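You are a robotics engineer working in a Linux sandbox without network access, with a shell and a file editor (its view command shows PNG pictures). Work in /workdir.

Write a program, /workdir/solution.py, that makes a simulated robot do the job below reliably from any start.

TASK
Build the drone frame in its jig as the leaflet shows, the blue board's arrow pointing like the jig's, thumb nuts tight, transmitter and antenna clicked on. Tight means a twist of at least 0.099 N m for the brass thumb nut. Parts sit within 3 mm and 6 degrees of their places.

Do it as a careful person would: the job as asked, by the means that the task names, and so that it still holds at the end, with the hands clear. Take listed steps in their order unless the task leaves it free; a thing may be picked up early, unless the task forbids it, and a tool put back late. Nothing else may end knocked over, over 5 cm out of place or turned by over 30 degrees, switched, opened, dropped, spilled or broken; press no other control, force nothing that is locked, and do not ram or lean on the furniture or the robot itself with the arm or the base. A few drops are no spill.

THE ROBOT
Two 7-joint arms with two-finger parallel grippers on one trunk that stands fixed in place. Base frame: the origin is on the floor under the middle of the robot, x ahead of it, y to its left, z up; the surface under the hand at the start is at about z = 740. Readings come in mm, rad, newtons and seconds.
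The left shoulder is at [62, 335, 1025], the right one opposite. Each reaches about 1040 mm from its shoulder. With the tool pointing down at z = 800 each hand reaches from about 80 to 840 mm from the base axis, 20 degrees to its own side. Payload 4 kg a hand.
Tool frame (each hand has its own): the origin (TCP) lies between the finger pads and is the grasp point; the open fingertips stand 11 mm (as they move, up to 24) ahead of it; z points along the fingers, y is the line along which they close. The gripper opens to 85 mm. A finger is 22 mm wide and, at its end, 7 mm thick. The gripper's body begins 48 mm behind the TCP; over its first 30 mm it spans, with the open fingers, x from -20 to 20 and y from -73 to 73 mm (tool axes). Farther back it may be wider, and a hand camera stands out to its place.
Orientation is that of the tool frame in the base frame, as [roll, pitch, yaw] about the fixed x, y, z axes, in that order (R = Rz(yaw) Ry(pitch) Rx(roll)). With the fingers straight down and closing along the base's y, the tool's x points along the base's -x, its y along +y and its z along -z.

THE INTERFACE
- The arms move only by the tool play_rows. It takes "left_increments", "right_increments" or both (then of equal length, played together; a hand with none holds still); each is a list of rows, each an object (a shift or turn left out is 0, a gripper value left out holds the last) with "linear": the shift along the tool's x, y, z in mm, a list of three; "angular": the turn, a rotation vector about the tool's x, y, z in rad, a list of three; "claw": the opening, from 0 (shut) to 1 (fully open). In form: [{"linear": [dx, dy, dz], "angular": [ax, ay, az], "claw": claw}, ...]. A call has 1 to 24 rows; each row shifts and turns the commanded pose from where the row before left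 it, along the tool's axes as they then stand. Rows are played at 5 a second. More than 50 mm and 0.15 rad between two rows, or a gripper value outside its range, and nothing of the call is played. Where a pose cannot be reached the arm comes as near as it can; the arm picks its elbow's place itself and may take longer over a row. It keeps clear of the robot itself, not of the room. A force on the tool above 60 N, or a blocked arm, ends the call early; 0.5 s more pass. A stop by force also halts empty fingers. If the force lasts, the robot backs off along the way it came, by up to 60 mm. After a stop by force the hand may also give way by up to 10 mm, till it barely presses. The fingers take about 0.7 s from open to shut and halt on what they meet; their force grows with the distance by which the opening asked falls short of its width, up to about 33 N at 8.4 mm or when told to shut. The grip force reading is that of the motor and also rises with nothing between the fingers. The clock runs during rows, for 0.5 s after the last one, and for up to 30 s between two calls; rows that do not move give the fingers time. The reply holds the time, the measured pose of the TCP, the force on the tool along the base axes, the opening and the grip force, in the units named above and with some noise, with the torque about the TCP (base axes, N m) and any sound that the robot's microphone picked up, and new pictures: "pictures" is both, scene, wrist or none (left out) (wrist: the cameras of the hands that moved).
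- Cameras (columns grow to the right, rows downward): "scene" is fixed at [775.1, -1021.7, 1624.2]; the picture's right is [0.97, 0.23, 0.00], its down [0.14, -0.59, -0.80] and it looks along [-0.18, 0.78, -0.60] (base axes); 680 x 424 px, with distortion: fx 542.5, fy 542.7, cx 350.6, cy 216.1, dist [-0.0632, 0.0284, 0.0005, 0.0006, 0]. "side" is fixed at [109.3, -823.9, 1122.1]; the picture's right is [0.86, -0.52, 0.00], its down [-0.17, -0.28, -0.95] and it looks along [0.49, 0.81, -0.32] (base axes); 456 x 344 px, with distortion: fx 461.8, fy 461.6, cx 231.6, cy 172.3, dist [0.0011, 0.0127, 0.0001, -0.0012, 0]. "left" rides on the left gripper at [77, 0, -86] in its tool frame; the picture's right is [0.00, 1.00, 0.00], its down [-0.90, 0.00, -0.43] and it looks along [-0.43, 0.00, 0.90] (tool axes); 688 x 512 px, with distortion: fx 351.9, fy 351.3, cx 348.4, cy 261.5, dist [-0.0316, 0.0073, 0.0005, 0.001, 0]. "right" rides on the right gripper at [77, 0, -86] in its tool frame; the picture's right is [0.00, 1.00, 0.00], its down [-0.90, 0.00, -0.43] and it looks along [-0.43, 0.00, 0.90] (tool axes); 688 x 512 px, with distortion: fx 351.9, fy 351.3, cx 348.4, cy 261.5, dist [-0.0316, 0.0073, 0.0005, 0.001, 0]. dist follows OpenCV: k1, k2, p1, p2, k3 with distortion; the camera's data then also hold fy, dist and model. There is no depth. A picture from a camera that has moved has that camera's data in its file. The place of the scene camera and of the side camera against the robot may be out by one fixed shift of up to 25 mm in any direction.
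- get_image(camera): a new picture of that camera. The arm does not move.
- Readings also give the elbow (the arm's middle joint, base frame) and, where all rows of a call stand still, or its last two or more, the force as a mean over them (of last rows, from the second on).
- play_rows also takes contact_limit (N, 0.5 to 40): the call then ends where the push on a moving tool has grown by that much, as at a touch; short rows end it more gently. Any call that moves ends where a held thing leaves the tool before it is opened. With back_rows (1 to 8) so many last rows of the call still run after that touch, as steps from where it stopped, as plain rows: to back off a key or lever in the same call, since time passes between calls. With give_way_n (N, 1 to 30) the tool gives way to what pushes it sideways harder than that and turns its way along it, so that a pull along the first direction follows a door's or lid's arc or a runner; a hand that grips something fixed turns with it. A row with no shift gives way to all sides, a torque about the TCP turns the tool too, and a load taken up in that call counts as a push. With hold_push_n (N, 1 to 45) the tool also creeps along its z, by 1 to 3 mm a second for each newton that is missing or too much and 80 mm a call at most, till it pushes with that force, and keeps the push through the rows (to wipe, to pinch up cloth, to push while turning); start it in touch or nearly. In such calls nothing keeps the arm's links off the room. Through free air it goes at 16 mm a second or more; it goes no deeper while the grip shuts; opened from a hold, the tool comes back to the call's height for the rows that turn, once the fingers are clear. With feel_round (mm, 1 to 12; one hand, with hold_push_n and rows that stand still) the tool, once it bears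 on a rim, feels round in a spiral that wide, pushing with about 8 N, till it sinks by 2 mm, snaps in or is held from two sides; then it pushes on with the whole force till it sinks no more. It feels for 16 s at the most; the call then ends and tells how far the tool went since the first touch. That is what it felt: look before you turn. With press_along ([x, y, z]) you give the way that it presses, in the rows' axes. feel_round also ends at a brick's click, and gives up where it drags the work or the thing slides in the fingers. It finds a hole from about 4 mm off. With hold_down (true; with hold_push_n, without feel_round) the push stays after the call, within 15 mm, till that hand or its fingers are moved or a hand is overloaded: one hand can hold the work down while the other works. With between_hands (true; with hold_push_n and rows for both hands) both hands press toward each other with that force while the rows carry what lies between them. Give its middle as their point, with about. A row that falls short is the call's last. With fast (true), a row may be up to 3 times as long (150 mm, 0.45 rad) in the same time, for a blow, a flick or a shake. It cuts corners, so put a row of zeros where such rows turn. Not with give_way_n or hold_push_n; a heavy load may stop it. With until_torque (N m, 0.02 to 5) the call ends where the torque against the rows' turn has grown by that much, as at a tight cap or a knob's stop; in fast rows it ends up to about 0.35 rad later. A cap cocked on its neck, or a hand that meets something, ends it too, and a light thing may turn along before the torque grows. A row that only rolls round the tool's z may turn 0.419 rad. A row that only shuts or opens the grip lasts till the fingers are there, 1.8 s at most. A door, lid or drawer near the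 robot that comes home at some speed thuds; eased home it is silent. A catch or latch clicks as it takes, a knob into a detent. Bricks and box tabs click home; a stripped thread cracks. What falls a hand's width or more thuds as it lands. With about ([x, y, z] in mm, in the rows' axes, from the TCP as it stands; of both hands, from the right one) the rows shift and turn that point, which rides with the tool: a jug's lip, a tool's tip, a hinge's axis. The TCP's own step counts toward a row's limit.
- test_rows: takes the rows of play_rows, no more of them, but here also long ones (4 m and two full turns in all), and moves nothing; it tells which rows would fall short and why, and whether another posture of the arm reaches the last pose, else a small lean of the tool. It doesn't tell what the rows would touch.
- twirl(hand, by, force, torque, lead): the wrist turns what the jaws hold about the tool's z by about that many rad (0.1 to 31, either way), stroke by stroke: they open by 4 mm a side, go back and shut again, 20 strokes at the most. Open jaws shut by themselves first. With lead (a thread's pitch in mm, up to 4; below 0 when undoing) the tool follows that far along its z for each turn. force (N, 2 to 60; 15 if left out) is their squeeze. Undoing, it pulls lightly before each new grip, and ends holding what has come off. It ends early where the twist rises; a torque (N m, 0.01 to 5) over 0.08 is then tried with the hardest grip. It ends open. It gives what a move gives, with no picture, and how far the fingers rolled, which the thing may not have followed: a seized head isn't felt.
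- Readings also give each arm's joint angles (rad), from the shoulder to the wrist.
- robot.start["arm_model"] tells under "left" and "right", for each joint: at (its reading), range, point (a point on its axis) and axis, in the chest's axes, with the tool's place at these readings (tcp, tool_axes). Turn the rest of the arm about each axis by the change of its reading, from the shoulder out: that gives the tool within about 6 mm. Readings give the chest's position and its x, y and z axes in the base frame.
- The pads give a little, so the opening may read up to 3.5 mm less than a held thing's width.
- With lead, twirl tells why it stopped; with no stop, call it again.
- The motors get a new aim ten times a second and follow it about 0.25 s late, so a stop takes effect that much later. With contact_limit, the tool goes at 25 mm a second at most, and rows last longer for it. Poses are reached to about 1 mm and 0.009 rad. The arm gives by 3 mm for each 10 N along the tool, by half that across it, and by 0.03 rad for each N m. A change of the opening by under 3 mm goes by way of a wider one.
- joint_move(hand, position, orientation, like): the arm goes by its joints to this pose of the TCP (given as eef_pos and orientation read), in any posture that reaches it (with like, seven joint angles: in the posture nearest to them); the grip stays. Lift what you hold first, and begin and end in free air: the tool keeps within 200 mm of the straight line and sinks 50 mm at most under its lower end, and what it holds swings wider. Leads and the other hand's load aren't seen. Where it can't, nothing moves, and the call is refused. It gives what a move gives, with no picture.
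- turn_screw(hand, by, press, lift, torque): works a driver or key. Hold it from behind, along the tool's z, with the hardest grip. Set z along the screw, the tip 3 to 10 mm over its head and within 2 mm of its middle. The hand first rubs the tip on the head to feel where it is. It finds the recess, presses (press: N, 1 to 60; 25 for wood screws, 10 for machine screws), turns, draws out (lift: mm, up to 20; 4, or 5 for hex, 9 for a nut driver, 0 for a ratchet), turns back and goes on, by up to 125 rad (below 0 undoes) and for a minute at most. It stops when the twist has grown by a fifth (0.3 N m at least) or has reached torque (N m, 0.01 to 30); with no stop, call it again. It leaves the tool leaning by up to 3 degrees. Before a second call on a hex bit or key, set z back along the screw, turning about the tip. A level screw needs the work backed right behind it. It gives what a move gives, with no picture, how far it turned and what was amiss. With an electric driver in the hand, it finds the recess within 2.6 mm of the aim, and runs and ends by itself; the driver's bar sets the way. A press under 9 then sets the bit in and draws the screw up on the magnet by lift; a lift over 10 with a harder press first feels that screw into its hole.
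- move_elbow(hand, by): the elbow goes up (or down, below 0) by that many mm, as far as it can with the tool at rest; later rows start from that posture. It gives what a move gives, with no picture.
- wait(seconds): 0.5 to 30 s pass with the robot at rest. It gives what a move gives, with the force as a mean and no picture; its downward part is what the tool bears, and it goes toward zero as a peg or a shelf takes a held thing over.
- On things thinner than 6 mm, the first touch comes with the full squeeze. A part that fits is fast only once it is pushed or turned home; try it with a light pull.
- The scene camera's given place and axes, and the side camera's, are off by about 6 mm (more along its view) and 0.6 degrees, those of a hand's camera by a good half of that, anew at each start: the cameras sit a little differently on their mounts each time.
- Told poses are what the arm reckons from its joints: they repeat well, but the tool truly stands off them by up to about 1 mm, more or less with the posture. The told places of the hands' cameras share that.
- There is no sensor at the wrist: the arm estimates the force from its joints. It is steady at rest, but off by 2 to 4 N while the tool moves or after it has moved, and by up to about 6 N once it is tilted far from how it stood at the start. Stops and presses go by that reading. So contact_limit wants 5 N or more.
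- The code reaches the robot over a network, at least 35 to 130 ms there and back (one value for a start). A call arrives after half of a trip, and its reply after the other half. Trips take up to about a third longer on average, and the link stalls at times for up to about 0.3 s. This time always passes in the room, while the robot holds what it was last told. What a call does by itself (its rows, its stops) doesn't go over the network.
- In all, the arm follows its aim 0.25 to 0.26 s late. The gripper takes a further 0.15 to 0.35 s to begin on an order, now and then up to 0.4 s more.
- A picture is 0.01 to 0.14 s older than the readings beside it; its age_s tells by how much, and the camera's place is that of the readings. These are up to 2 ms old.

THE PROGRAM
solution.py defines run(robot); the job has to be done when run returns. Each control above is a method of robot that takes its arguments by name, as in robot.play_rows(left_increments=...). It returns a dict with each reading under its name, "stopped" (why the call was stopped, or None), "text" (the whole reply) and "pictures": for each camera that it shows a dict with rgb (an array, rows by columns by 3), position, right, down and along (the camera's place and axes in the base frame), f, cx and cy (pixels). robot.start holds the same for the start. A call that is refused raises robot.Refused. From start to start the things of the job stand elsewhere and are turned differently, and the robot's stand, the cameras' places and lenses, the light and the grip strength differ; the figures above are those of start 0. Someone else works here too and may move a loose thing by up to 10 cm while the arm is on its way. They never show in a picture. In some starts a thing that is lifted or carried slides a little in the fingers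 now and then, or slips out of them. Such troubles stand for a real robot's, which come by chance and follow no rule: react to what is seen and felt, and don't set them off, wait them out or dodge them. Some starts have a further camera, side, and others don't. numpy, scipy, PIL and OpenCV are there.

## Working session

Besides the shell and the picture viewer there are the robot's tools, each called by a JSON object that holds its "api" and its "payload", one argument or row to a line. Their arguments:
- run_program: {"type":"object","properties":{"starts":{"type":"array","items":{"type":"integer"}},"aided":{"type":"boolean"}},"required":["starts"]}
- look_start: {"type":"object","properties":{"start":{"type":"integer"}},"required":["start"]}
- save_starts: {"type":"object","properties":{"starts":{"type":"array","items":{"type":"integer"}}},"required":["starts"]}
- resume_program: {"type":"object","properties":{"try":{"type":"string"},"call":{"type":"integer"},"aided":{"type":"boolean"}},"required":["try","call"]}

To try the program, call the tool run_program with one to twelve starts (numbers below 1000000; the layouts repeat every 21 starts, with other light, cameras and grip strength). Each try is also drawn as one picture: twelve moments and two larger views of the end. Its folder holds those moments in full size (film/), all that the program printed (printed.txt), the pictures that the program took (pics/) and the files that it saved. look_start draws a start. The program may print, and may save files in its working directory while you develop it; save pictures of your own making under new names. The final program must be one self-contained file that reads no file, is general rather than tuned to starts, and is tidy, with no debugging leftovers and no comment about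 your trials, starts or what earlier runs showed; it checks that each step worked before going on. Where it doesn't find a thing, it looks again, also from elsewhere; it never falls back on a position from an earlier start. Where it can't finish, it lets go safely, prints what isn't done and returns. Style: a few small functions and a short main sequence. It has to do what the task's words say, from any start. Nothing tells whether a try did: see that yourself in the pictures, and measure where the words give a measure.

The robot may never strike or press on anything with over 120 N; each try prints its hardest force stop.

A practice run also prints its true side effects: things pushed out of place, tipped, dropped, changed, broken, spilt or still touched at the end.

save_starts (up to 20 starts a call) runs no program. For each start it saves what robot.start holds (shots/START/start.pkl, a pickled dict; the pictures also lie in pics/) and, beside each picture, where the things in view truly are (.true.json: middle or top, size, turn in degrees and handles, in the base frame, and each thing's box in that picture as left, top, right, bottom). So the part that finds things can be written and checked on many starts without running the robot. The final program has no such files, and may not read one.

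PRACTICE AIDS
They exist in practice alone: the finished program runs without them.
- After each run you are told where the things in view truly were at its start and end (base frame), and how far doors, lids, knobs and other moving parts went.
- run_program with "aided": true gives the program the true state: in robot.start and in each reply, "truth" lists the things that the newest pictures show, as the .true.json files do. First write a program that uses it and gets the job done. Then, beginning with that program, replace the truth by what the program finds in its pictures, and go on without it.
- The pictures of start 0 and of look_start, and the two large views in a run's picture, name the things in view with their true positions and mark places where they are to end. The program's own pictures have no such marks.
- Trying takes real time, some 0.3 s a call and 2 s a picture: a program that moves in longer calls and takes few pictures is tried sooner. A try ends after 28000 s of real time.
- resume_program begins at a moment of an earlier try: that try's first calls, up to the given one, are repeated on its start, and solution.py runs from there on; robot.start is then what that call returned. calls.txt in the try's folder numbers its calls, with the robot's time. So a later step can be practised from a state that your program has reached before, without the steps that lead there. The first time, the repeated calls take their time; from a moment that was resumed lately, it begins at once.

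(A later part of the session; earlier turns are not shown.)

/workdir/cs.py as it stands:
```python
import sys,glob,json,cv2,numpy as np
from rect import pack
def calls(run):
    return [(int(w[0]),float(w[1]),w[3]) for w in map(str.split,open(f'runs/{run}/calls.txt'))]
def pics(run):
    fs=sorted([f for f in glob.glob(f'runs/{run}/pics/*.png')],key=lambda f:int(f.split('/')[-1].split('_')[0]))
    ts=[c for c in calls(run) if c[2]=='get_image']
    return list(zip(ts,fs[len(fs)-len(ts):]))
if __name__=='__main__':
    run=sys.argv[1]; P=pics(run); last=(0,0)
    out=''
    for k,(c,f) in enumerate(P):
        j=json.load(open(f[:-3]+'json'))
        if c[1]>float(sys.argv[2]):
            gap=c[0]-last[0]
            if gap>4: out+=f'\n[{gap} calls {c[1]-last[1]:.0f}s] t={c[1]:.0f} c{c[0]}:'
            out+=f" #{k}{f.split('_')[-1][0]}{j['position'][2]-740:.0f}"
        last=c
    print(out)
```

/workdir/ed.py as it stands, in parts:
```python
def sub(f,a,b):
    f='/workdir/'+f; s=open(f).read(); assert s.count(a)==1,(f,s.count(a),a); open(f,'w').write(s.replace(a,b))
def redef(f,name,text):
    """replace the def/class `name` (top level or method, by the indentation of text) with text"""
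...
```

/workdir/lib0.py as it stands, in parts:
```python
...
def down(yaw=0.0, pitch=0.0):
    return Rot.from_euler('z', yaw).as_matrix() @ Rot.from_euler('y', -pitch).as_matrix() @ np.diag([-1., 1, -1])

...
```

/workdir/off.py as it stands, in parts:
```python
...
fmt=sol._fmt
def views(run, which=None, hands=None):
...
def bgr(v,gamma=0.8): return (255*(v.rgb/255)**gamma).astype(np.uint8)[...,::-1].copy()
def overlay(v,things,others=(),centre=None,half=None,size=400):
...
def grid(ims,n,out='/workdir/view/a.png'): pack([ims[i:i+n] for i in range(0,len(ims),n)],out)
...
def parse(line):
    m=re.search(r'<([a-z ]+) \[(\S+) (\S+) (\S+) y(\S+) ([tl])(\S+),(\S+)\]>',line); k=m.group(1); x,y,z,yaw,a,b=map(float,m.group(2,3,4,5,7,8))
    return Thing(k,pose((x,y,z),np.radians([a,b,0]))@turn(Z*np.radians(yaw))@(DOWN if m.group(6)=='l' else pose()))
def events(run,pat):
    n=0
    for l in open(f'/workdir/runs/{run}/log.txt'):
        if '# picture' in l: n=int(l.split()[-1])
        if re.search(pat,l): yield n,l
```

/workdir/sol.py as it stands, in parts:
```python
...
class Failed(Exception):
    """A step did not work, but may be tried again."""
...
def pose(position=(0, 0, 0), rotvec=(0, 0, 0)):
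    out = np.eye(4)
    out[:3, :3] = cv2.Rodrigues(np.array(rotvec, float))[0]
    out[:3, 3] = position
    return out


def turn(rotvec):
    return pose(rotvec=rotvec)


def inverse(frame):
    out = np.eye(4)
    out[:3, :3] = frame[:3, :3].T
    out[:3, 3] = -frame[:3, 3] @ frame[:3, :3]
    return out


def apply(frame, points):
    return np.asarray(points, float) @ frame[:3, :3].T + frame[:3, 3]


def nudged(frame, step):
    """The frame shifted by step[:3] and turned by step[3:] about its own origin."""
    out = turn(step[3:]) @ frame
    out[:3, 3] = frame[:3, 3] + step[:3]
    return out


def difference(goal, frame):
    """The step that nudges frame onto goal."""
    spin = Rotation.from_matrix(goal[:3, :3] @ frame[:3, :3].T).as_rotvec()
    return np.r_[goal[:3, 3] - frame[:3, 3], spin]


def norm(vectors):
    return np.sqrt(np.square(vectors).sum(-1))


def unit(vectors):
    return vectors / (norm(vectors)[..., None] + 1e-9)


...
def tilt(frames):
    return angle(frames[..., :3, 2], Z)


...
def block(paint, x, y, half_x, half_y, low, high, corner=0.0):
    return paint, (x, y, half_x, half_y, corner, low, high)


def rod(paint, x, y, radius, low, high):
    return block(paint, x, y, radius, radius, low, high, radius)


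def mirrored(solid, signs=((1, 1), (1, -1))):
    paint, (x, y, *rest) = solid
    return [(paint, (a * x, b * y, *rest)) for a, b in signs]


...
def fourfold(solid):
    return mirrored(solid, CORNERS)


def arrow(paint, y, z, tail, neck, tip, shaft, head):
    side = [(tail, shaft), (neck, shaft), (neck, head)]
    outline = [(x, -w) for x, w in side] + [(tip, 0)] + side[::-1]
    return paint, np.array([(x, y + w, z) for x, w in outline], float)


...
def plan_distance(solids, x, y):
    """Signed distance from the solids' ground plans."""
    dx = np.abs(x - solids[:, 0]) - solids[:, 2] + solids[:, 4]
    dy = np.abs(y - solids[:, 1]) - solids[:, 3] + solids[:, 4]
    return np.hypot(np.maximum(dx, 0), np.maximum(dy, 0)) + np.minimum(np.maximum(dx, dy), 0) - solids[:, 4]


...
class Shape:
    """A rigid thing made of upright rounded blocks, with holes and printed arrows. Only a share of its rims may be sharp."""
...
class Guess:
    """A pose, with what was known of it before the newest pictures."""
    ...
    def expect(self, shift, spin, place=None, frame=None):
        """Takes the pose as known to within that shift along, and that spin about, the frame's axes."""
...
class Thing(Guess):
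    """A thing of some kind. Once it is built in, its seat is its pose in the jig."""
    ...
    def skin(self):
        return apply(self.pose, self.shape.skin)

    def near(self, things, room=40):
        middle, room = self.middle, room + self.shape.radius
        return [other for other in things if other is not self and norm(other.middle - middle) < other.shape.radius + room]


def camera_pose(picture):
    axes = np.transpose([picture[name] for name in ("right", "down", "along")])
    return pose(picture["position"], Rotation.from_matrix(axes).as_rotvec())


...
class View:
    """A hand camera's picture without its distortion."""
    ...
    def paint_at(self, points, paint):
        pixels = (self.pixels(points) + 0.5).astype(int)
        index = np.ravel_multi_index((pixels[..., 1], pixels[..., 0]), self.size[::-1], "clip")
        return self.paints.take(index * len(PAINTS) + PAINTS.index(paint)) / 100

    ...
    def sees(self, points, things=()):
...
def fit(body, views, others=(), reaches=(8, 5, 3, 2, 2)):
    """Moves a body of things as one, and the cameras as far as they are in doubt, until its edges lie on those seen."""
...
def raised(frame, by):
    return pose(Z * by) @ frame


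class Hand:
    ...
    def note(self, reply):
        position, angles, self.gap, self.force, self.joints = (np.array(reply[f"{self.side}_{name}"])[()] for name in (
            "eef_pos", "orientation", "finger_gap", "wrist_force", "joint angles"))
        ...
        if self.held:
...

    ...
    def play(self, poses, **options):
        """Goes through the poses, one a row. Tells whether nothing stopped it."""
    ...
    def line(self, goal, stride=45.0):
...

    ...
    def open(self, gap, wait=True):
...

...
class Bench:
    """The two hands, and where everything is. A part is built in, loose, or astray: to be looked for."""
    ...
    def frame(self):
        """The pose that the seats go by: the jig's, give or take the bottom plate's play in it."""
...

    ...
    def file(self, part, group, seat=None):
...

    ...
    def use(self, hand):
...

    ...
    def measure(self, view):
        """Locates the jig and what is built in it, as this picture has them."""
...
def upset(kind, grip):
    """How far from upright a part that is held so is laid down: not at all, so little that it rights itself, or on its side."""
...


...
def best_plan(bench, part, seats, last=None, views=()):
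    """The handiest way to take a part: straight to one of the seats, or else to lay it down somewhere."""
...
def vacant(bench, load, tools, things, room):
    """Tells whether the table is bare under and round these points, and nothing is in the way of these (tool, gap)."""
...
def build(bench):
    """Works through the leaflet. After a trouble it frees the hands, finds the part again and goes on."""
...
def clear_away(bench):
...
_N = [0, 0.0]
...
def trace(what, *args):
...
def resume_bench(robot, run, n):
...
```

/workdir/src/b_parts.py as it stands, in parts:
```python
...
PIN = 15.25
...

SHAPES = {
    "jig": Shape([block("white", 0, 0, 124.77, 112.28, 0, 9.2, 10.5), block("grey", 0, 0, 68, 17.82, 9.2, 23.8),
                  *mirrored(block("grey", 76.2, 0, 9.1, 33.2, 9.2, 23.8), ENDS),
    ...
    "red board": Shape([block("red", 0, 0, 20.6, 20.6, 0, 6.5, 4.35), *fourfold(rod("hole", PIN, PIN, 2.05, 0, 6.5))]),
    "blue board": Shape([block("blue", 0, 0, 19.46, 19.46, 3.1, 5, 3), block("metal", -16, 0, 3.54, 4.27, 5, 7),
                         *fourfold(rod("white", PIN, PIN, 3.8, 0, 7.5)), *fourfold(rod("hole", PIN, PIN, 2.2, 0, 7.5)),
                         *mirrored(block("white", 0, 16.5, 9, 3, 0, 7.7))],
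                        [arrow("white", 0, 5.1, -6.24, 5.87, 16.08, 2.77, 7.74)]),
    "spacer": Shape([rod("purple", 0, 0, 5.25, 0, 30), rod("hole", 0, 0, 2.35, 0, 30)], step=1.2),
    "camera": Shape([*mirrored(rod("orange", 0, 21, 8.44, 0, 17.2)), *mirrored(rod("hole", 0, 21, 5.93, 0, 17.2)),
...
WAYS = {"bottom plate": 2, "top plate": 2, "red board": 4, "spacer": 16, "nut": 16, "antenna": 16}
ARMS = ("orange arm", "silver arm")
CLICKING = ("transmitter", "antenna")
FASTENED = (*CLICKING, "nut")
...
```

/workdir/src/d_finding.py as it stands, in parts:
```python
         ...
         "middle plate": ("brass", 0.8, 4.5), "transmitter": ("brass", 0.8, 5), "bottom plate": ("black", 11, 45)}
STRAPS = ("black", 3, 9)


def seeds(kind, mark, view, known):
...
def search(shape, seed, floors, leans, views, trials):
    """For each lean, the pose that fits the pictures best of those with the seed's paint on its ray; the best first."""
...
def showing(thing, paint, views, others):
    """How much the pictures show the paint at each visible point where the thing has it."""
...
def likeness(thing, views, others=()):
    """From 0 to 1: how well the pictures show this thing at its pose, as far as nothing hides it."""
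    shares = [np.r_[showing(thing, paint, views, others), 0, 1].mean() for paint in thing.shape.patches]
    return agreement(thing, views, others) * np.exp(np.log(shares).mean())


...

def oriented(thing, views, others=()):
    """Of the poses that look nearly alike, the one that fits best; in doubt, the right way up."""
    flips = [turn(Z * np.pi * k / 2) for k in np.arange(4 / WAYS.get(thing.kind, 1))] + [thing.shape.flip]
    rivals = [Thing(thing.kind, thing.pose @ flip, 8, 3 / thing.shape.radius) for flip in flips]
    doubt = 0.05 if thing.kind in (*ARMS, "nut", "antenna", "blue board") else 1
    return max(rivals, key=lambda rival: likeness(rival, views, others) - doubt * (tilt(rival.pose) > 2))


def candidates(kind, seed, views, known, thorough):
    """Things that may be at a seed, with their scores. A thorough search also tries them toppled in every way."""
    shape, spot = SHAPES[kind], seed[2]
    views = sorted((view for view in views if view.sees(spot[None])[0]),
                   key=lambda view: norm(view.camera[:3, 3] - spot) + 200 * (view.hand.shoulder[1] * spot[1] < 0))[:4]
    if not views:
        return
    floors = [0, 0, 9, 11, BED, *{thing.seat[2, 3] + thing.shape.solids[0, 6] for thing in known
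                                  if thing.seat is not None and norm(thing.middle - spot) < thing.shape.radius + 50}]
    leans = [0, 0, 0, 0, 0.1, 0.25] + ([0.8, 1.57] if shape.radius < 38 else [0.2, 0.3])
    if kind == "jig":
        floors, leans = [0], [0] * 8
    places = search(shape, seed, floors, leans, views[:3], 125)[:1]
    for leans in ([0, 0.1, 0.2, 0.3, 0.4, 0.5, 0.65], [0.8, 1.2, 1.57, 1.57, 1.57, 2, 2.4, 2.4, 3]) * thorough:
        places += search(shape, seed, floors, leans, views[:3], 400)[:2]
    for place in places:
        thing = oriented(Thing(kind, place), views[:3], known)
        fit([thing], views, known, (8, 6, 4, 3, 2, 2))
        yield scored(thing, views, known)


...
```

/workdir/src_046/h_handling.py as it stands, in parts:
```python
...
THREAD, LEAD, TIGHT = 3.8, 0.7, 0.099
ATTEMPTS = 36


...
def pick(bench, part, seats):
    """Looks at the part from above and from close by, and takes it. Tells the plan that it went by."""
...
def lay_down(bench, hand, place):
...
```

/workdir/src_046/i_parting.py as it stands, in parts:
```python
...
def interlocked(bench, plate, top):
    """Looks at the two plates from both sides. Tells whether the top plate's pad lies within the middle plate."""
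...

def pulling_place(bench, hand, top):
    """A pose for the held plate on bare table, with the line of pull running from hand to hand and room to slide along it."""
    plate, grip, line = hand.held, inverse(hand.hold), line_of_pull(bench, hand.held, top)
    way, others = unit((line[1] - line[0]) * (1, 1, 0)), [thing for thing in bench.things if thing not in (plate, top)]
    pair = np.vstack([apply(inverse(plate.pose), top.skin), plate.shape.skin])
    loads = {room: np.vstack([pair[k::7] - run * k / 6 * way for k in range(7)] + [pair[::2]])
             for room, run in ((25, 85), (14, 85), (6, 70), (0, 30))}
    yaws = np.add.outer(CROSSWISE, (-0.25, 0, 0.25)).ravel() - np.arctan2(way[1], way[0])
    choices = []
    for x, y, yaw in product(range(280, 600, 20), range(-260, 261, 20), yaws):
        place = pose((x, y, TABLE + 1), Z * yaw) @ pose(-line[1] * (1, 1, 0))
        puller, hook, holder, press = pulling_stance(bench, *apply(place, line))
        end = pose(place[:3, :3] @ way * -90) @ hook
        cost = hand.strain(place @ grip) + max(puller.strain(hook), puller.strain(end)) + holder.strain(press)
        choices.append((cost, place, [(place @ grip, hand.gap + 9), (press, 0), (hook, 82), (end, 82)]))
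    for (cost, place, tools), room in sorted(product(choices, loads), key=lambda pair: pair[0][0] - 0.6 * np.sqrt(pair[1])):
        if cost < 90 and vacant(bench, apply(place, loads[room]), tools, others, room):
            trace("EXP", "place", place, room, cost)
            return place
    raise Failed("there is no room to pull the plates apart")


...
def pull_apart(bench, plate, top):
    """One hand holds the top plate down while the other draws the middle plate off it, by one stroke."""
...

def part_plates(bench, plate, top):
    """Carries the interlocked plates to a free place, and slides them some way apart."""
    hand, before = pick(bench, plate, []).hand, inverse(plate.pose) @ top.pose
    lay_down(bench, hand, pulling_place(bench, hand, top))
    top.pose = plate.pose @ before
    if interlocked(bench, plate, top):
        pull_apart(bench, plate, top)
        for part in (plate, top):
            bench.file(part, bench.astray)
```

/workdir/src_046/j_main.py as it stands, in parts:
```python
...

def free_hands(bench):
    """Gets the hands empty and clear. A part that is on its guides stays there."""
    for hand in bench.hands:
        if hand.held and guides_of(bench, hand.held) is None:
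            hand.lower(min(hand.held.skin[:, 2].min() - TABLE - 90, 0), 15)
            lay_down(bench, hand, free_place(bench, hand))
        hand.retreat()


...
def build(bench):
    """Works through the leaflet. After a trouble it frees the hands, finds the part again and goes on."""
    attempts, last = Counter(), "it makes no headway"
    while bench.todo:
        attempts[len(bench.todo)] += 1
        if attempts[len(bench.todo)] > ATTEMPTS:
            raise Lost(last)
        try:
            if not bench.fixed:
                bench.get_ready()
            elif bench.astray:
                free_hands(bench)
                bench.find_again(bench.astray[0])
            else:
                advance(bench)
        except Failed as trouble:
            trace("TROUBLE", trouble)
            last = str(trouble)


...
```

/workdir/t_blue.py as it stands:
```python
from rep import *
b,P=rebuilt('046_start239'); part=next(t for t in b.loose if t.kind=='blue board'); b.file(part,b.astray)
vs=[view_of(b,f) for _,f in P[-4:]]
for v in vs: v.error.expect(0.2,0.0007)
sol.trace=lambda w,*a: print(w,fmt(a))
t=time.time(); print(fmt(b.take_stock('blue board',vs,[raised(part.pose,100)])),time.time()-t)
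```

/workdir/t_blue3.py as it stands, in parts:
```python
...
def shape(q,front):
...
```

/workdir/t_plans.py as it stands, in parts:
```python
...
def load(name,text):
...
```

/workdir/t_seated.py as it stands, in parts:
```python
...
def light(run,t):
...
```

View /workdir/view/a.png

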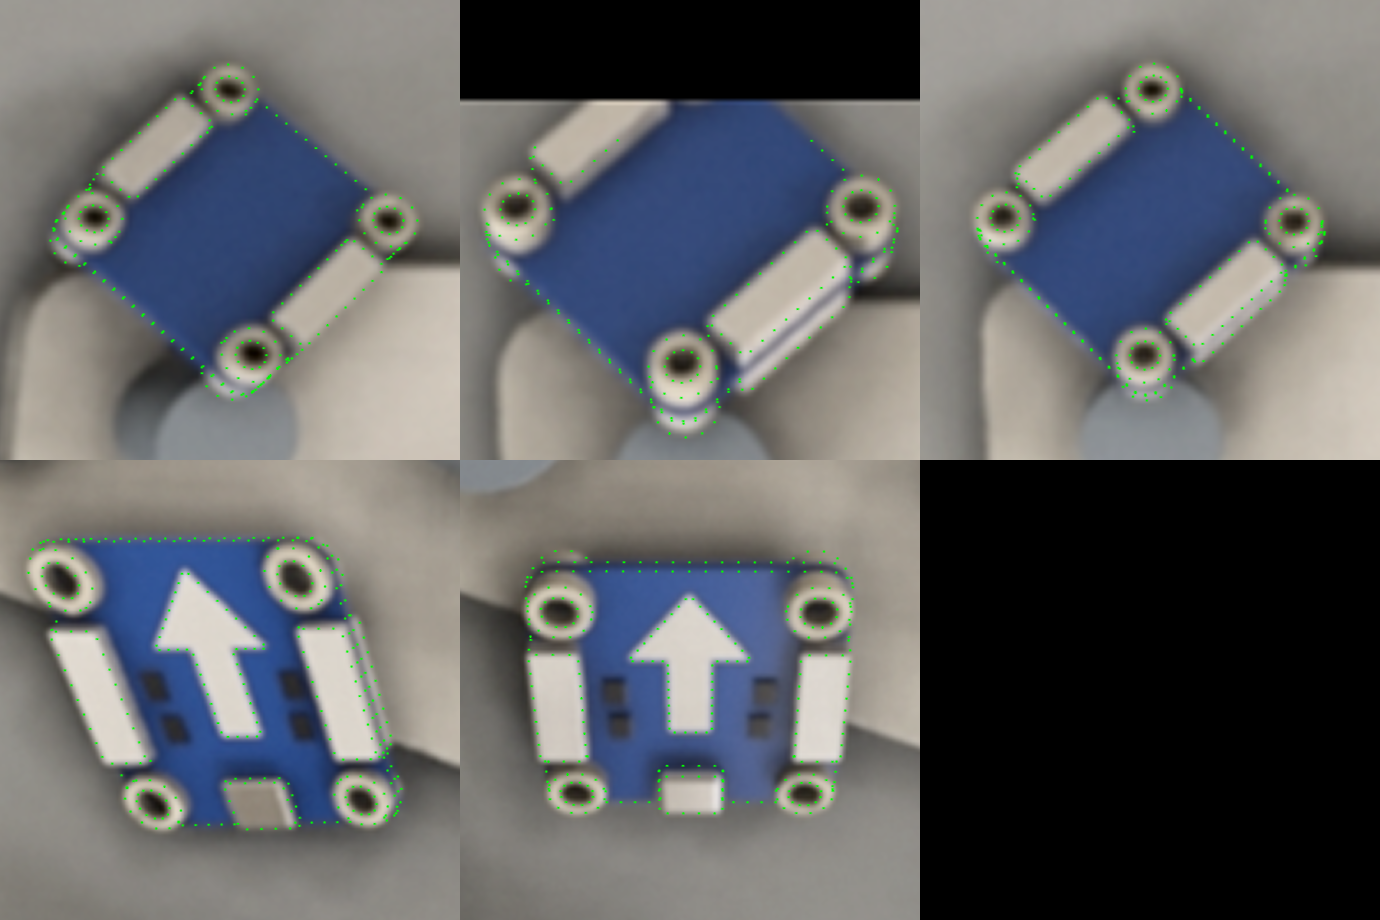

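```bash
cd /workdir; export OMP_NUM_THREADS=1; python - <<'E'
from ed import *
sub('src/b_parts.py','''    "blue board": Shape([block("blue", 0, 0, 19.46, 19.46, 3.1, 5, 3), block("metal", -16, 0, 3.54, 4.27, 5, 7),
                         *fourfold(rod("white", PIN, PIN, 3.8, 0, 7.5)), *fourfold(rod("hole", PIN, PIN, 2.2, 0, 7.5)),
                         *mirrored(block("white", 0, 16.5, 9, 3, 0, 7.7))],
                        [arrow("white", 0, 5.1, -6.24, 5.87, 16.08, 2.77, 7.74)]),
''','''    "blue board": Shape([*BARE_BOARD, block("metal", -16, 0, 3.54, 4.27, 5, 7)],
                        [arrow("white", 0, 5.1, -6.24, 5.87, 16.08, 2.77, 7.74)]),
    "bare board": Shape(BARE_BOARD),
''')
sub('src/b_parts.py','''SHAPES = {
''','''BARE_BOARD = [block("blue", 0, 0, 19.46, 19.46, 3.1, 5, 3), *mirrored(block("white", 0, 16.5, 9, 3, 0, 7.7)),
              *fourfold(rod("white", PIN, PIN, 3.8, 0, 7.5)), *fourfold(rod("hole", PIN, PIN, 2.2, 0, 7.5))]

SHAPES = {
''')
sub('src/b_parts.py','''ARMS = ("orange arm", "silver arm")
''','''# What a part looks like when it lies upside down.
BACKS = {"blue board": "bare board"}
ARMS = ("orange arm", "silver arm")
''')
sub('src/d_finding.py','''    shares = [np.r_[showing(thing, paint''','''    if thing.kind in BACKS and tilt(thing.pose) > 2:
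        thing, others = Thing(BACKS[thing.kind], thing.pose @ thing.shape.flip), thing.near(others)
    shares = [np.r_[showing(thing, paint''')
redef('src/d_finding.py','oriented','''
def oriented(thing, views, others=()):
    """Of the poses that look nearly alike, the one that fits best; in doubt, the right way up."""
    spins = [turn(Z * np.pi * k / 2) for k in np.arange(4 / WAYS.get(thing.kind, 1))]
    flips = [thing.shape.flip @ spin for spin in (spins if thing.kind in BACKS else spins[:1])]
    rivals = [Thing(thing.kind, thing.pose @ way, 8, 3 / thing.shape.radius) for way in spins + flips]
    doubt = 0.1 if thing.kind in BACKS else 0.05 if thing.kind in (*ARMS, "nut", "antenna") else 1
    return max(rivals, key=lambda rival: likeness(rival, views, others) - doubt * (tilt(rival.pose) > 2))
''')
sub('src/d_finding.py','''    for place in places:
        thing = oriented(''','''    if thorough and kind in BACKS:
        backs = search(SHAPES[BACKS[kind]], seed, floors, np.arange(0, 0.8, 0.1), views[:3], 400)
        places += [place @ shape.flip for place in backs]
    for place in places:
        thing = oriented(''')
sub('src/h_handling.py','ATTEMPTS = 36\n','')
sub('src/j_main.py','''def free_hands(bench):''','''ATTEMPTS, STROKES = 36, 20


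def free_hands(bench):''')
sub('src/j_main.py','''        attempts[len(bench.todo)] += 1
        if attempts[len(bench.todo)] > ATTEMPTS:
''','''        stage = len(bench.todo), min(len(bench.strokes), STROKES)
        attempts[stage] += 1
        if attempts[stage] > ATTEMPTS:
''')
sub('src/i_parting.py','''def pulling_place(bench, hand, top):''','''def pair_skin(plate, top):
    """Points on both plates, in the middle plate's frame."""
    return np.vstack([apply(inverse(plate.pose), top.skin), plate.shape.skin])


def pulling_place(bench, hand, top, others):''')
sub('src/i_parting.py','''    way, others = unit((line[1] - line[0]) * (1, 1, 0)), [thing for thing in bench.things if thing not in (plate, top)]
    pair = np.vstack([apply(inverse(plate.pose), top.skin), plate.shape.skin])
''','''    way, pair = unit((line[1] - line[0]) * (1, 1, 0)), pair_skin(plate, top)
''')
redef('src/i_parting.py','part_plates','''
def skim(bench, hand, top, place, others):
    """If the way is free, carries the held plate to its place just over the table, so that the top plate cannot fall far."""
    start, grip, pair = hand.held.pose, inverse(hand.hold), pair_skin(hand.held, top)[::3]
    step = difference(place, start)
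    way = [raised(nudged(start, step * share), 12) for share in np.linspace(0, 1, 8)]
    if norm(step[3:]) < 1.6 and all(vacant(bench, apply(stop, pair), [(stop @ grip, hand.gap)], others, 0) for stop in way):
        trace("EXP", "skim", step)
        for stop in (way[0], way[-1]):
            if not hand.play(hand.line(stop @ grip, 5), contact_limit=12):
                raise Failed("the plates meet something on their way")


def part_plates(bench, plate, top):
    """Carries the interlocked plates to a free place, and slides them some way apart."""
    others = [thing for thing in bench.things if thing not in (plate, top)]
    hand, before = pick(bench, plate, []).hand, inverse(plate.pose) @ top.pose
    place = pulling_place(bench, hand, top, others)
    skim(bench, hand, top, place, others)
    lay_down(bench, hand, place)
    top.pose = plate.pose @ before
    if interlocked(bench, plate, top):
        pull_apart(bench, plate, top)
        for part in (plate, top):
            bench.file(part, bench.astray)
''')
E
python build.py; python t_blue.py | tail -9
cat > t_blue4.py <<'E'
from t_seated import *
for run in sys.argv[1:]:
    run=run.split('/')[-1]; vs=[]; out=[]
    for n,l in events(run,' (located|STEP|grasped|TROUBLE|seated) '):
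        w=l.split(); t=float(w[0])
        if w[1]=='located' and '<blue' in l:
            p=parse(l); vs=vs+views(run,[n]); use=vs[-1:]; oth=[]
        elif 'seated blue' in l:
            b=light(run,t+25); use=views(run,[n]); p=b.built.pop(); b.measure(use[0]); p.pose=b.frame@p.seat; oth=b.things
        else: vs=[]; continue
        p.expect(1,0.02); fit([p],use,oth)
        up=likeness(p,use,oth); dn=max(likeness(Thing(p.kind,p.pose@p.shape.flip@turn(Z*k*np.pi/2)),use,oth) for k in range(4)); out.append(f'{w[1][0]} {up:.2f}/{dn:.2f}')
    print(run[-3:],out,flush=True)
E
python t_blue4.py runs/043_* runs/040_*
```

```text
1811 lines
candidate [<blue board [688.02 224.05 849.03 y-156.6 t-19.3,2.0]>, 0.02, 4]
201 ['l 0.66/0.56', 'l 0.78/0.74', 's 0.71/0.59']
212 ['l 0.77/0.66', 'l 0.75/0.67', 's 0.71/0.61']
213 ['l 0.63/0.54', 'l 0.73/0.66', 's 0.68/0.59']
217 ['l 0.65/0.58', 'l 0.76/0.64', 'l 0.68/0.59', 'l 0.75/0.68', 's 0.66/0.58']
218 ['l 0.74/0.68', 'l 0.73/0.64', 'l 0.74/0.67', 'l 0.77/0.70', 's 0.70/0.63']
223 ['l 0.65/0.57', 'l 0.72/0.65', 's 0.63/0.52']
225 ['l 0.58/0.49', 'l 0.57/0.48', 's 0.61/0.52']
226 ['l 0.74/0.63', 'l 0.78/0.70', 's 0.70/0.62']
228 ['l 0.74/0.65', 'l 0.78/0.74', 's 0.69/0.62']
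229 ['l 0.64/0.57', 'l 0.54/0.45', 's 0.55/0.46']
189 ['l 0.71/0.66', 'l 0.77/0.71', 's 0.74/0.64']
192 ['l 0.65/0.57', 'l 0.76/0.69', 's 0.69/0.58']
193 ['l 0.68/0.58', 'l 0.66/0.60', 's 0.67/0.59']
195 ['l 0.63/0.54', 'l 0.69/0.61', 's 0.62/0.52']
197 ['l 0.72/0.64', 'l 0.74/0.66', 'l 0.72/0.64', 'l 0.77/0.69', 's 0.68/0.59']
198 ['l 0.66/0.60', 'l 0.38/0.34', 's 0.59/0.50']
200 ['l 0.78/0.72', 'l 0.79/0.74', 's 0.72/0.62']
202 ['l 0.72/0.62', 'l 0.77/0.70', 's 0.65/0.51']
203 ['l 0.58/0.47', 'l 0.68/0.57', 'l 0.62/0.52', 'l 0.70/0.61', 'l 0.62/0.57', 'l 0.72/0.67', 's 0.65/0.58']
204 ['l 0.65/0.57', 'l 0.59/0.48', 's 0.65/0.54']Traceback (most recent call last):
  File "/workdir/t_blue.py", line 6, in <module>
    t=time.time(); print(fmt(b.take_stock('blue board',vs,[raised(part.pose,100)])),time.time()-t)
                             ~~~~~~~~~~~~^^^^^^^^^^^^^^^^^^^^^^^^^^^^^^^^^^^^^^^^^
  File "/workdir/sol.py", line 1080, in take_stock
    found = detect(kind, self.missing(kind), views, self.things, hints)
  File "/workdir/sol.py", line 724, in detect
    found += candidates(kind, seed, views, known, bool(hints) and len(tried) < 9)
  File "/workdir/sol.py", line 690, in candidates
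    backs = search(SHAPES[BACKS[kind]], seed, floors, np.arange(0, 0.8, 0.1), views[:3], 400)
  File "/workdir/sol.py", line 606, in search
    scores = resemblance(shape, places, views, (paint, "edge") * toppled) * (lowest(shape, places) > TABLE - 5)
                                               ~~~~~~~~~~~~~~~~^~~~~~~~~
TypeError: can't multiply sequence by non-int of type 'numpy.bool'
```

```bash
cd /workdir; export OMP_NUM_THREADS=1; cat > t_skim.py <<'E'
from off import *
import sys
for run in sys.argv[1:]:
    b=resume_bench(None,run,5)
    for f in sorted(glob.glob(f'runs/{run}/s[0-9]*.pkl')):
        d=pickle.load(open(f,'rb'))
        if len(d['built'])!=5: continue
        b.loose=[Thing(k,p) for k,p,s in d['loose']]
        plate,top=(next(t for t in b.loose if t.kind==k) for k in('middle plate','top plate'))
        pad=apply(inverse(plate.pose), top.skin[top.shape.skin[:, 2] > 3]); depth=-plan_distance(plate.shape.solids[:1], *pad.T[:2]).min()
        if depth<-2: continue
        for h in b.hands: h.tool=h.rest if h.side=='right' else raised(h.rest,50)
        plan=best_plan(b,plate,[]); h=plan.hand; h.held,h.hold,h.gap=plate,inverse(plan.grip.pose),34.; h.aim=plate.pose@plan.grip.pose
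        rows=[]
        def play(ps,**k): rows.append(len(ps)); h.aim=ps[-1]; return True
        h.play=play
        others=[t for t in b.things if t not in (plate,top)]; place=pulling_place(b,h,top,others); skim(b,h,top,place,others)
        print(run[-3:],f[-10:-4],'depth',round(depth),fmt(difference(place,plate.pose)),rows,flush=True)
E
timeout 200 python t_skim.py 043_start217 043_start228 042_start205 043_start226
```

```text
217 0376.8 depth 27 (-319.88 -233.49 -12.46 -0.28 0.03 33.35) []
217 0584.4 depth 26 (11.41 123.90 0.19 0.34 0.10 6.15) [3, 25]
217 0908.7 depth 27 (6.73 55.71 0.23 0.13 0.61 0.61) [3, 12]
217 1340.0 depth 27 (8.95 53.20 -0.42 0.02 1.40 4.50) [3, 11]
217 1601.2 depth 26 (7.63 56.77 0.47 -0.33 0.60 -0.22) [3, 12]
217 1832.3 depth 15 (16.46 76.46 0.57 -0.23 0.42 13.73) [3, 17]
228 0384.5 depth 27 (-308.19 -118.76 -13.04 0.54 0.17 -18.98) []
228 0626.2 depth 26 (13.81 142.22 -0.78 0.51 0.01 -1.96) [3, 29]
228 0905.4 depth 26 (5.33 78.44 -0.76 0.75 -0.00 -3.36) [3, 16]
228 1437.4 depth 25 (-24.22 22.97 -1.61 1.11 -0.55 -20.23) [3, 7]
228 1753.2 depth 23 (4.91 75.64 -1.57 1.02 -0.79 -15.23) [3, 15]
228 1986.1 depth 17 (0.69 48.47 -1.75 1.19 -0.64 -3.58) [3, 10]
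205 0444.2 depth 28 (-205.31 -467.11 -12.85 -0.34 -0.38 -28.62) []
205 0665.1 depth 28 (10.16 -51.25 -0.47 -0.01 0.14 2.50) [3, 11]
205 0949.2 depth 27 (16.00 -162.54 -0.63 -0.02 0.27 6.06) [3, 33]
205 1247.6 depth 20 (8.37 -154.89 -0.64 -0.08 -0.25 -0.06) [3, 32]
226 0404.8 depth 28 (-205.67 -466.50 -12.18 -0.04 -0.41 -30.53) []
226 0610.4 depth 28 (9.62 -47.84 -0.35 0.14 0.11 4.07) [3, 10]
226 1165.6 depth 16 (3.52 -123.56 -0.90 -0.04 -0.28 5.36) [3, 25]
226 1430.6 depth 6 (12.59 -142.55 -1.37 -0.95 -1.40 -7.32) [3, 29]
```

```bash
cd /workdir; export OMP_NUM_THREADS=1; python - <<'E'
from ed import *
sub('src/d_finding.py','''    for leans in ([0, 0.1, 0.2, 0.3, 0.4, 0.5, 0.65], [0.8, 1.2, 1.57, 1.57, 1.57, 2, 2.4, 2.4, 3]) * thorough:
''','''    for leans in (LEANING, TOPPLED) * thorough:
''')
sub('src/d_finding.py','''        backs = search(SHAPES[BACKS[kind]], seed, floors, np.arange(0, 0.8, 0.1), views[:3], 400)
        places += [place @ shape.flip for place in backs]
''','''        places += [place @ shape.flip for place in search(SHAPES[BACKS[kind]], seed, floors, LEANING, views[:3], 400)]
''')
sub('src/d_finding.py','''STRAPS = ("black", 3, 9)
''','''STRAPS = ("black", 3, 9)
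LEANING, TOPPLED = (0, 0.1, 0.2, 0.3, 0.4, 0.5, 0.65), (0.8, 1.2, 1.57, 1.57, 1.57, 2, 2.4, 2.4, 3)
''')
E
python build.py; cat >> t_blue.py <<'E'
part=b.loose[-1]
for h in b.hands: h.tool=h.rest
plan=best_plan(b,part,[]); print(upset(part.kind,plan.grip.pose),fmt(part.pose@plan.grip.pose))
E
python t_blue.py | tail -14
cat > p_fresh.py <<'E'


def run(robot):
    import types, json, glob
    start = _pk.load(open("/workdir/shots/239/start.pkl", "rb"))
    bench = Bench(types.SimpleNamespace(start=start))
    T, H = _pk.load(open("/workdir/view/b239.pkl", "rb")); T = [Thing(*a) for a in T]
    bench.fixed, bench.loose, bench.jig, bench.home = T[:2], T[2:], T[0], T[0].pose
    bench.surveyed = [Thing(t.kind, t.pose) for t in bench.loose]
    for h, (m, h.grey, h.edge, h.fence) in zip(bench.hands, H):
        h.mounting = Guess(m, 1e-4, 1e-6)
    for f in _pk.load(open("/workdir/view/f239.pkl", "rb")):
        p = json.load(open(f[:-3] + "json")); p["rgb"] = cv2.imread(f)[..., ::-1].copy(); h = bench.hands["right" in f]
        h.tool = camera_pose(p) @ inverse(h.mount); bench.views.append(View(h, p))
    reply = robot.wait(seconds=0.5)
    for h in bench.hands:
        h.robot = robot; h.note(reply); h.aim = h.tool; h.claw = float(min(h.gap / 85, 1))
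    part = next(t for t in bench.loose if t.kind == "blue board"); part.pose = raised(part.pose, 100); bench.file(part, bench.astray)
    plain = globals()["trace"]
    class Enough(Exception): pass
    def tr(what, *a):
        plain(what, *a)
        if what == "step":
            blue = next(t for t in bench.things if t.kind == "blue board")
            if tilt(blue.pose) < 0.2 or _N[1] > 420:
                raise Enough
    build.__globals__["trace"] = tr
    build.__globals__["in_the_way"] = lambda b: next(t for t in b.loose if t.kind == "blue board")
    try:
        build(bench)
    except (Enough, Lost) as e:
        print(repr(e))
    finally:
        clear_away(bench)
E
cp /tmp/046_start239.pkl view/b239.pkl; python -c "
from cs import *; import pickle; pickle.dump(['/workdir/'+f for _,f in pics('046_start239')[:18]],open('view/f239.pkl','wb'))"; python build.py p_fresh.py
```

```text
1811 lines
candidate [<blue board [758.36 198.73 771.03 y-15.8 t26.8,-27.5]>, 0.11, 4]
candidate [<blue board [752.18 197.58 750.83 y-12.1 t11.5,27.0]>, 0.11, 4]
candidate [<blue board [755.29 196.77 751.27 y-7.1 t5.4,8.4]>, 0.13, 4]
candidate [<blue board [749.44 203.77 756.68 y-50.2 l41.2,62.4]>, 0.21, 4]
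candidate [<blue board [747.83 199.01 760.15 y53.6 t-43.9,-82.2]>, 0.13, 4]
candidate [<blue board [758.47 197.17 759.28 y132.3 l-4.8,33.5]>, 0.49, 4]
candidate [<blue board [757.80 196.53 757.87 y133.1 l3.1,25.2]>, 0.42, 4]
candidate [<blue board [758.15 197.86 760.44 y144.9 l0.7,40.0]>, 0.30, 4]
candidate [<blue board [756.69 196.55 755.51 y133.1 l-1.0,15.5]>, 0.33, 4]
candidate [<blue board [757.30 196.37 756.67 y131.2 l11.3,21.0]>, 0.34, 4]
candidate [<blue board [758.40 196.25 762.57 y132.7 l17.2,13.7]>, 0.30, 4]
[<blue board [758.45 197.17 759.17 y132.8 l-5.1,33.5]>] 9.453220844268799
plan [<blue board [758.45 197.17 759.17 y132.8 l-5.1,33.5]>, 11.58, left, [-0.00 -13.28 -10.27 y-90.0 t-52.0,0.0], False, 4]
1.3 [756.21 189.28 773.81 y-145.7 l28.0,-7.7]
1845 lines
```

{"api": "resume_program", "payload": {
  "try": "046_start239",
  "call": 94
}}

```text
start 239: the program ran to its end; ended at 246 s after 51 calls; force stops 0; side effects: none; picture: runs/048_start239/film.png
truly, at the start (base frame, mm): bottom plate middle [449.0, 143.0, 765.0], turned 120.0 degrees; middle plate middle [641.0, 379.0, 765.0], turned 26.0 degrees; top plate middle [694.0, 333.0, 754.0], turned -110.0 degrees; orange motor arm middle [481.0, -124.0, 757.0], turned 95.0 degrees; orange motor arm middle [831.0, -209.0, 757.0], turned 61.0 degrees; silver motor arm middle [613.0, -111.0, 757.0], turned -95.0 degrees; silver motor arm middle [733.0, -78.0, 757.0], turned -175.0 degrees; purple spacer middle [636.0, -288.0, 764.0], turned 85.0 degrees; purple spacer middle [419.0, -60.0, 755.0], turned 140.0 degrees; purple spacer middle [675.0, -358.0, 755.0], turned 21.0 degrees; purple spacer middle [683.0, -144.0, 755.0], turned -87.0 degrees; red speed controller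 middle [503.0, 507.0, 754.0], turned -93.0 degrees; blue flight controller middle [689.0, 226.0, 752.0], turned -65.0 degrees; orange camera middle [862.0, 451.0, 750.0], turned 41.0 degrees; brass thumb nut middle [621.0, -343.0, 745.0], turned 77.0 degrees; brass thumb nut middle [800.0, -25.0, 745.0], turned -152.0 degrees
truly, at the end (base frame, mm): bottom plate middle [449.0, 143.0, 765.0], turned 120.0 degrees; middle plate middle [641.0, 379.0, 765.0], turned 26.0 degrees; top plate middle [694.0, 333.0, 754.0], turned -110.0 degrees; orange motor arm middle [481.0, -124.0, 757.0], turned 95.0 degrees; orange motor arm middle [831.0, -209.0, 757.0], turned 61.0 degrees; silver motor arm middle [613.0, -111.0, 757.0], turned -95.0 degrees; silver motor arm middle [733.0, -78.0, 757.0], turned -175.0 degrees; purple spacer middle [636.0, -288.0, 764.0], turned 85.0 degrees; purple spacer middle [419.0, -60.0, 755.0], turned 140.0 degrees; purple spacer middle [675.0, -358.0, 755.0], turned 21.0 degrees; purple spacer middle [683.0, -144.0, 755.0], turned -87.0 degrees; red speed controller middle [503.0, 507.0, 754.0], turned -93.0 degrees; blue flight controller middle [460.0, 330.0, 744.0], turned 109.0 degrees; orange camera middle [862.0, 451.0, 750.0], turned 41.0 degrees; brass thumb nut middle [621.0, -343.0, 745.0], turned 77.0 degrees; brass thumb nut middle [800.0, -25.0, 745.0], turned -152.0 degrees
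Enough()
```

```bash
cd /workdir; V=0 ./lg 048_start239 | grep -v picture; python - <<'E'
from off import *
vs=views('048_start239'); grid([cv2.resize(bgr(v),(344,256),interpolation=cv2.INTER_AREA) for v in vs[3:15]],4)
E
```

```text
176.1 again [<blue board [759.15 198.72 759.82 y133.6 l-4.6,35.2]>]
176.1 STEP 0 bottom plate cpu 7
185.8 fits [0.52, 0.26]
185.8 located <blue board [759.30 199.12 760.27 y133.4 l-3.1,34.5]> 0.53
189.7 fits [0.50, 0.21]
189.7 located <blue board [759.37 199.09 760.27 y133.6 l-2.8,34.4]> 0.45
197.8 grasped [-0.78, 0.0, 0.23]
203.5 fits [0.24, 0.23]
203.5 held (0.92 0.12 0.71 0.02 0.15 0.32) 0.20
209.5 STEP 0 bottom plate cpu 10
221.4 fits [0.15, 0.18]
221.4 located <blue board [449.16 323.55 759.40 y110.0 t31.4,-85.6]> 0.17
221.4 TROUBLE the blue board is not where it was
239.6 again [<blue board [459.35 329.83 739.61 y108.7 t0.3,-2.1]>]
239.6 STEP 0 bottom plate cpu 15
```

View /workdir/view/a.png

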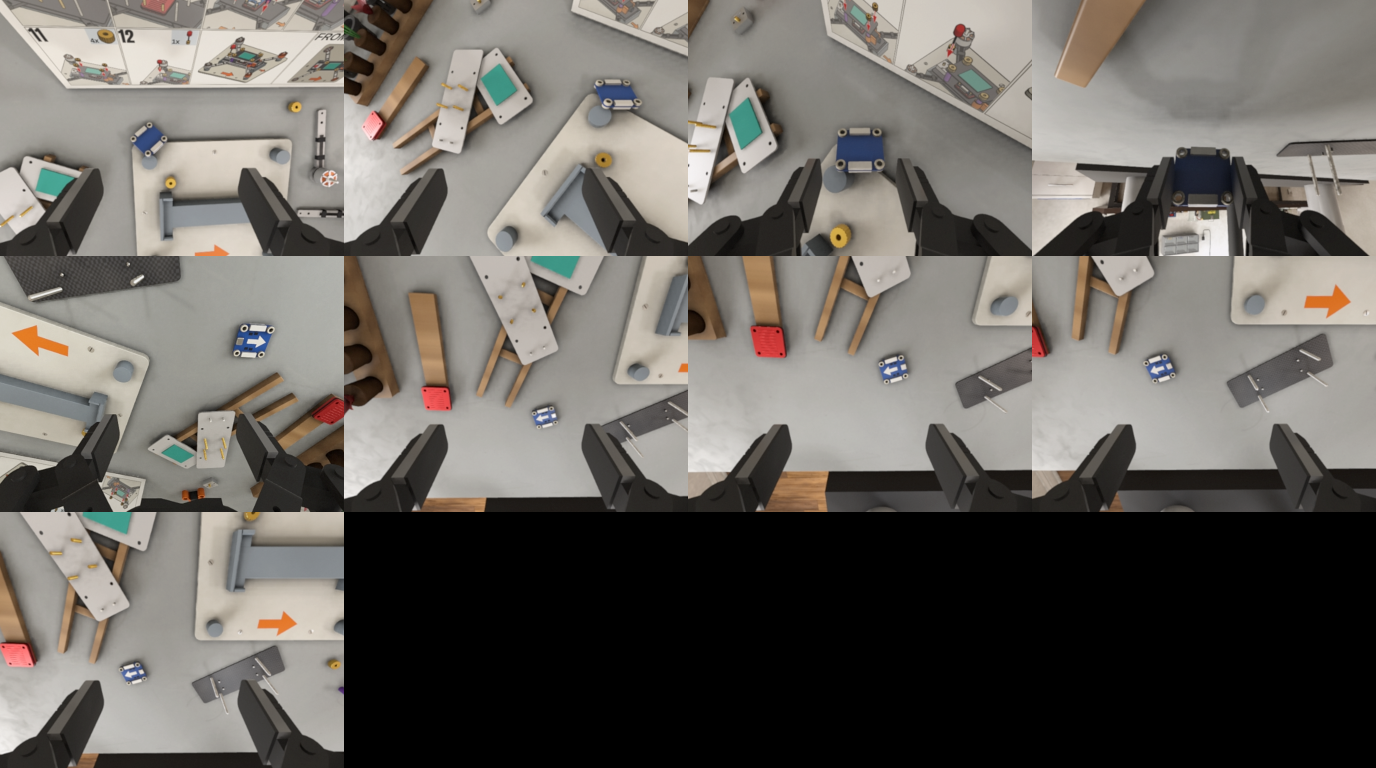

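```bash
cd /workdir; export OMP_NUM_THREADS=1; rm -rf src_048; cp -r src src_048; cat > t_red.py <<'E'
from t_seated import *
ims=[]
pts=np.array([(x,y,6.6) for x in range(-9,10,3) for y in range(-9,10,3)],float)
for run in sys.argv[1:]:
    run=run.split('/')[-1]; out=[]
    for n,l in events(run,' (located <red|seated red)'):
        w=l.split(); t=float(w[0]); v=views(run,[n])[0]
        if w[1]=='located': p=parse(l)
        else: b=light(run,t+25); p=b.built.pop(); p.pose=b.frame@p.seat
        q=apply(p.pose,pts); q=q[v.sees(q)]; out.append(f"{w[1][0]} {v.paint_at(q,'faint').mean():.2f}")
        if len(out)==2 and len(ims)<10: ims.append(overlay(v,[],centre=p.middle,half=75,size=270))
    print(run[-3:],out,flush=True)
grid(ims,5)
E
python t_red.py runs/043_* runs/040_* runs/042_*
```

```text
201 ['l 0.00', 'l 0.06', 's 0.16']
212 ['l 0.16', 'l 0.72', 's 0.90']
213 ['l 0.08', 'l 0.25', 's 0.25']
217 ['l 0.10', 'l 0.28', 's 0.75']
218 ['l 0.39', 'l 0.44', 'l 0.33', 'l 0.55', 'l 0.38', 'l 0.11', 's 0.10']
223 ['l 0.17', 'l 0.23', 's 0.63']
225 ['l 0.15', 'l 0.36', 's 0.67']
226 ['l 0.06', 'l 0.37', 's 0.79']
228 ['l 0.06', 'l 0.08', 's 0.39']
229 ['l 0.20', 'l 0.29', 's 0.70']
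189 ['l 0.02', 'l 0.06', 's 0.16']
192 ['l 0.30', 'l 0.50', 's 0.59']
193 ['l 0.03', 'l 0.26', 's 0.14']
195 ['l 0.11', 'l 0.29', 's 0.74']
197 ['l 0.18', 'l 0.46', 's 0.89']
198 ['l 0.26', 'l 0.80', 's 0.83']
200 ['l 0.08', 'l 0.35', 's 0.70']
202 ['l 0.03', 'l 0.16', 's 0.20']
203 ['l 0.11', 'l 0.41', 'l 0.22', 'l 0.40', 's 0.48']
204 ['l 0.75', 'l 0.50', 's 0.43']
190 ['l 0.05', 'l 0.21', 's 0.16']
191 ['l 0.07', 'l 0.35', 's 0.48']
194 ['l 0.00', 'l 0.25', 's 0.12']
196 ['l 0.65', 'l 0.68', 's 0.82']
199 ['l 0.09', 'l 0.09', 's 0.74']
205 ['l 0.02', 'l 0.34', 's 0.56']
206 ['l 0.38', 'l 0.68', 's 0.89']
207 []
208 ['l 0.06', 'l 0.19', 's 0.38']
209 ['l 0.22', 'l 0.68', 's 0.49']
```

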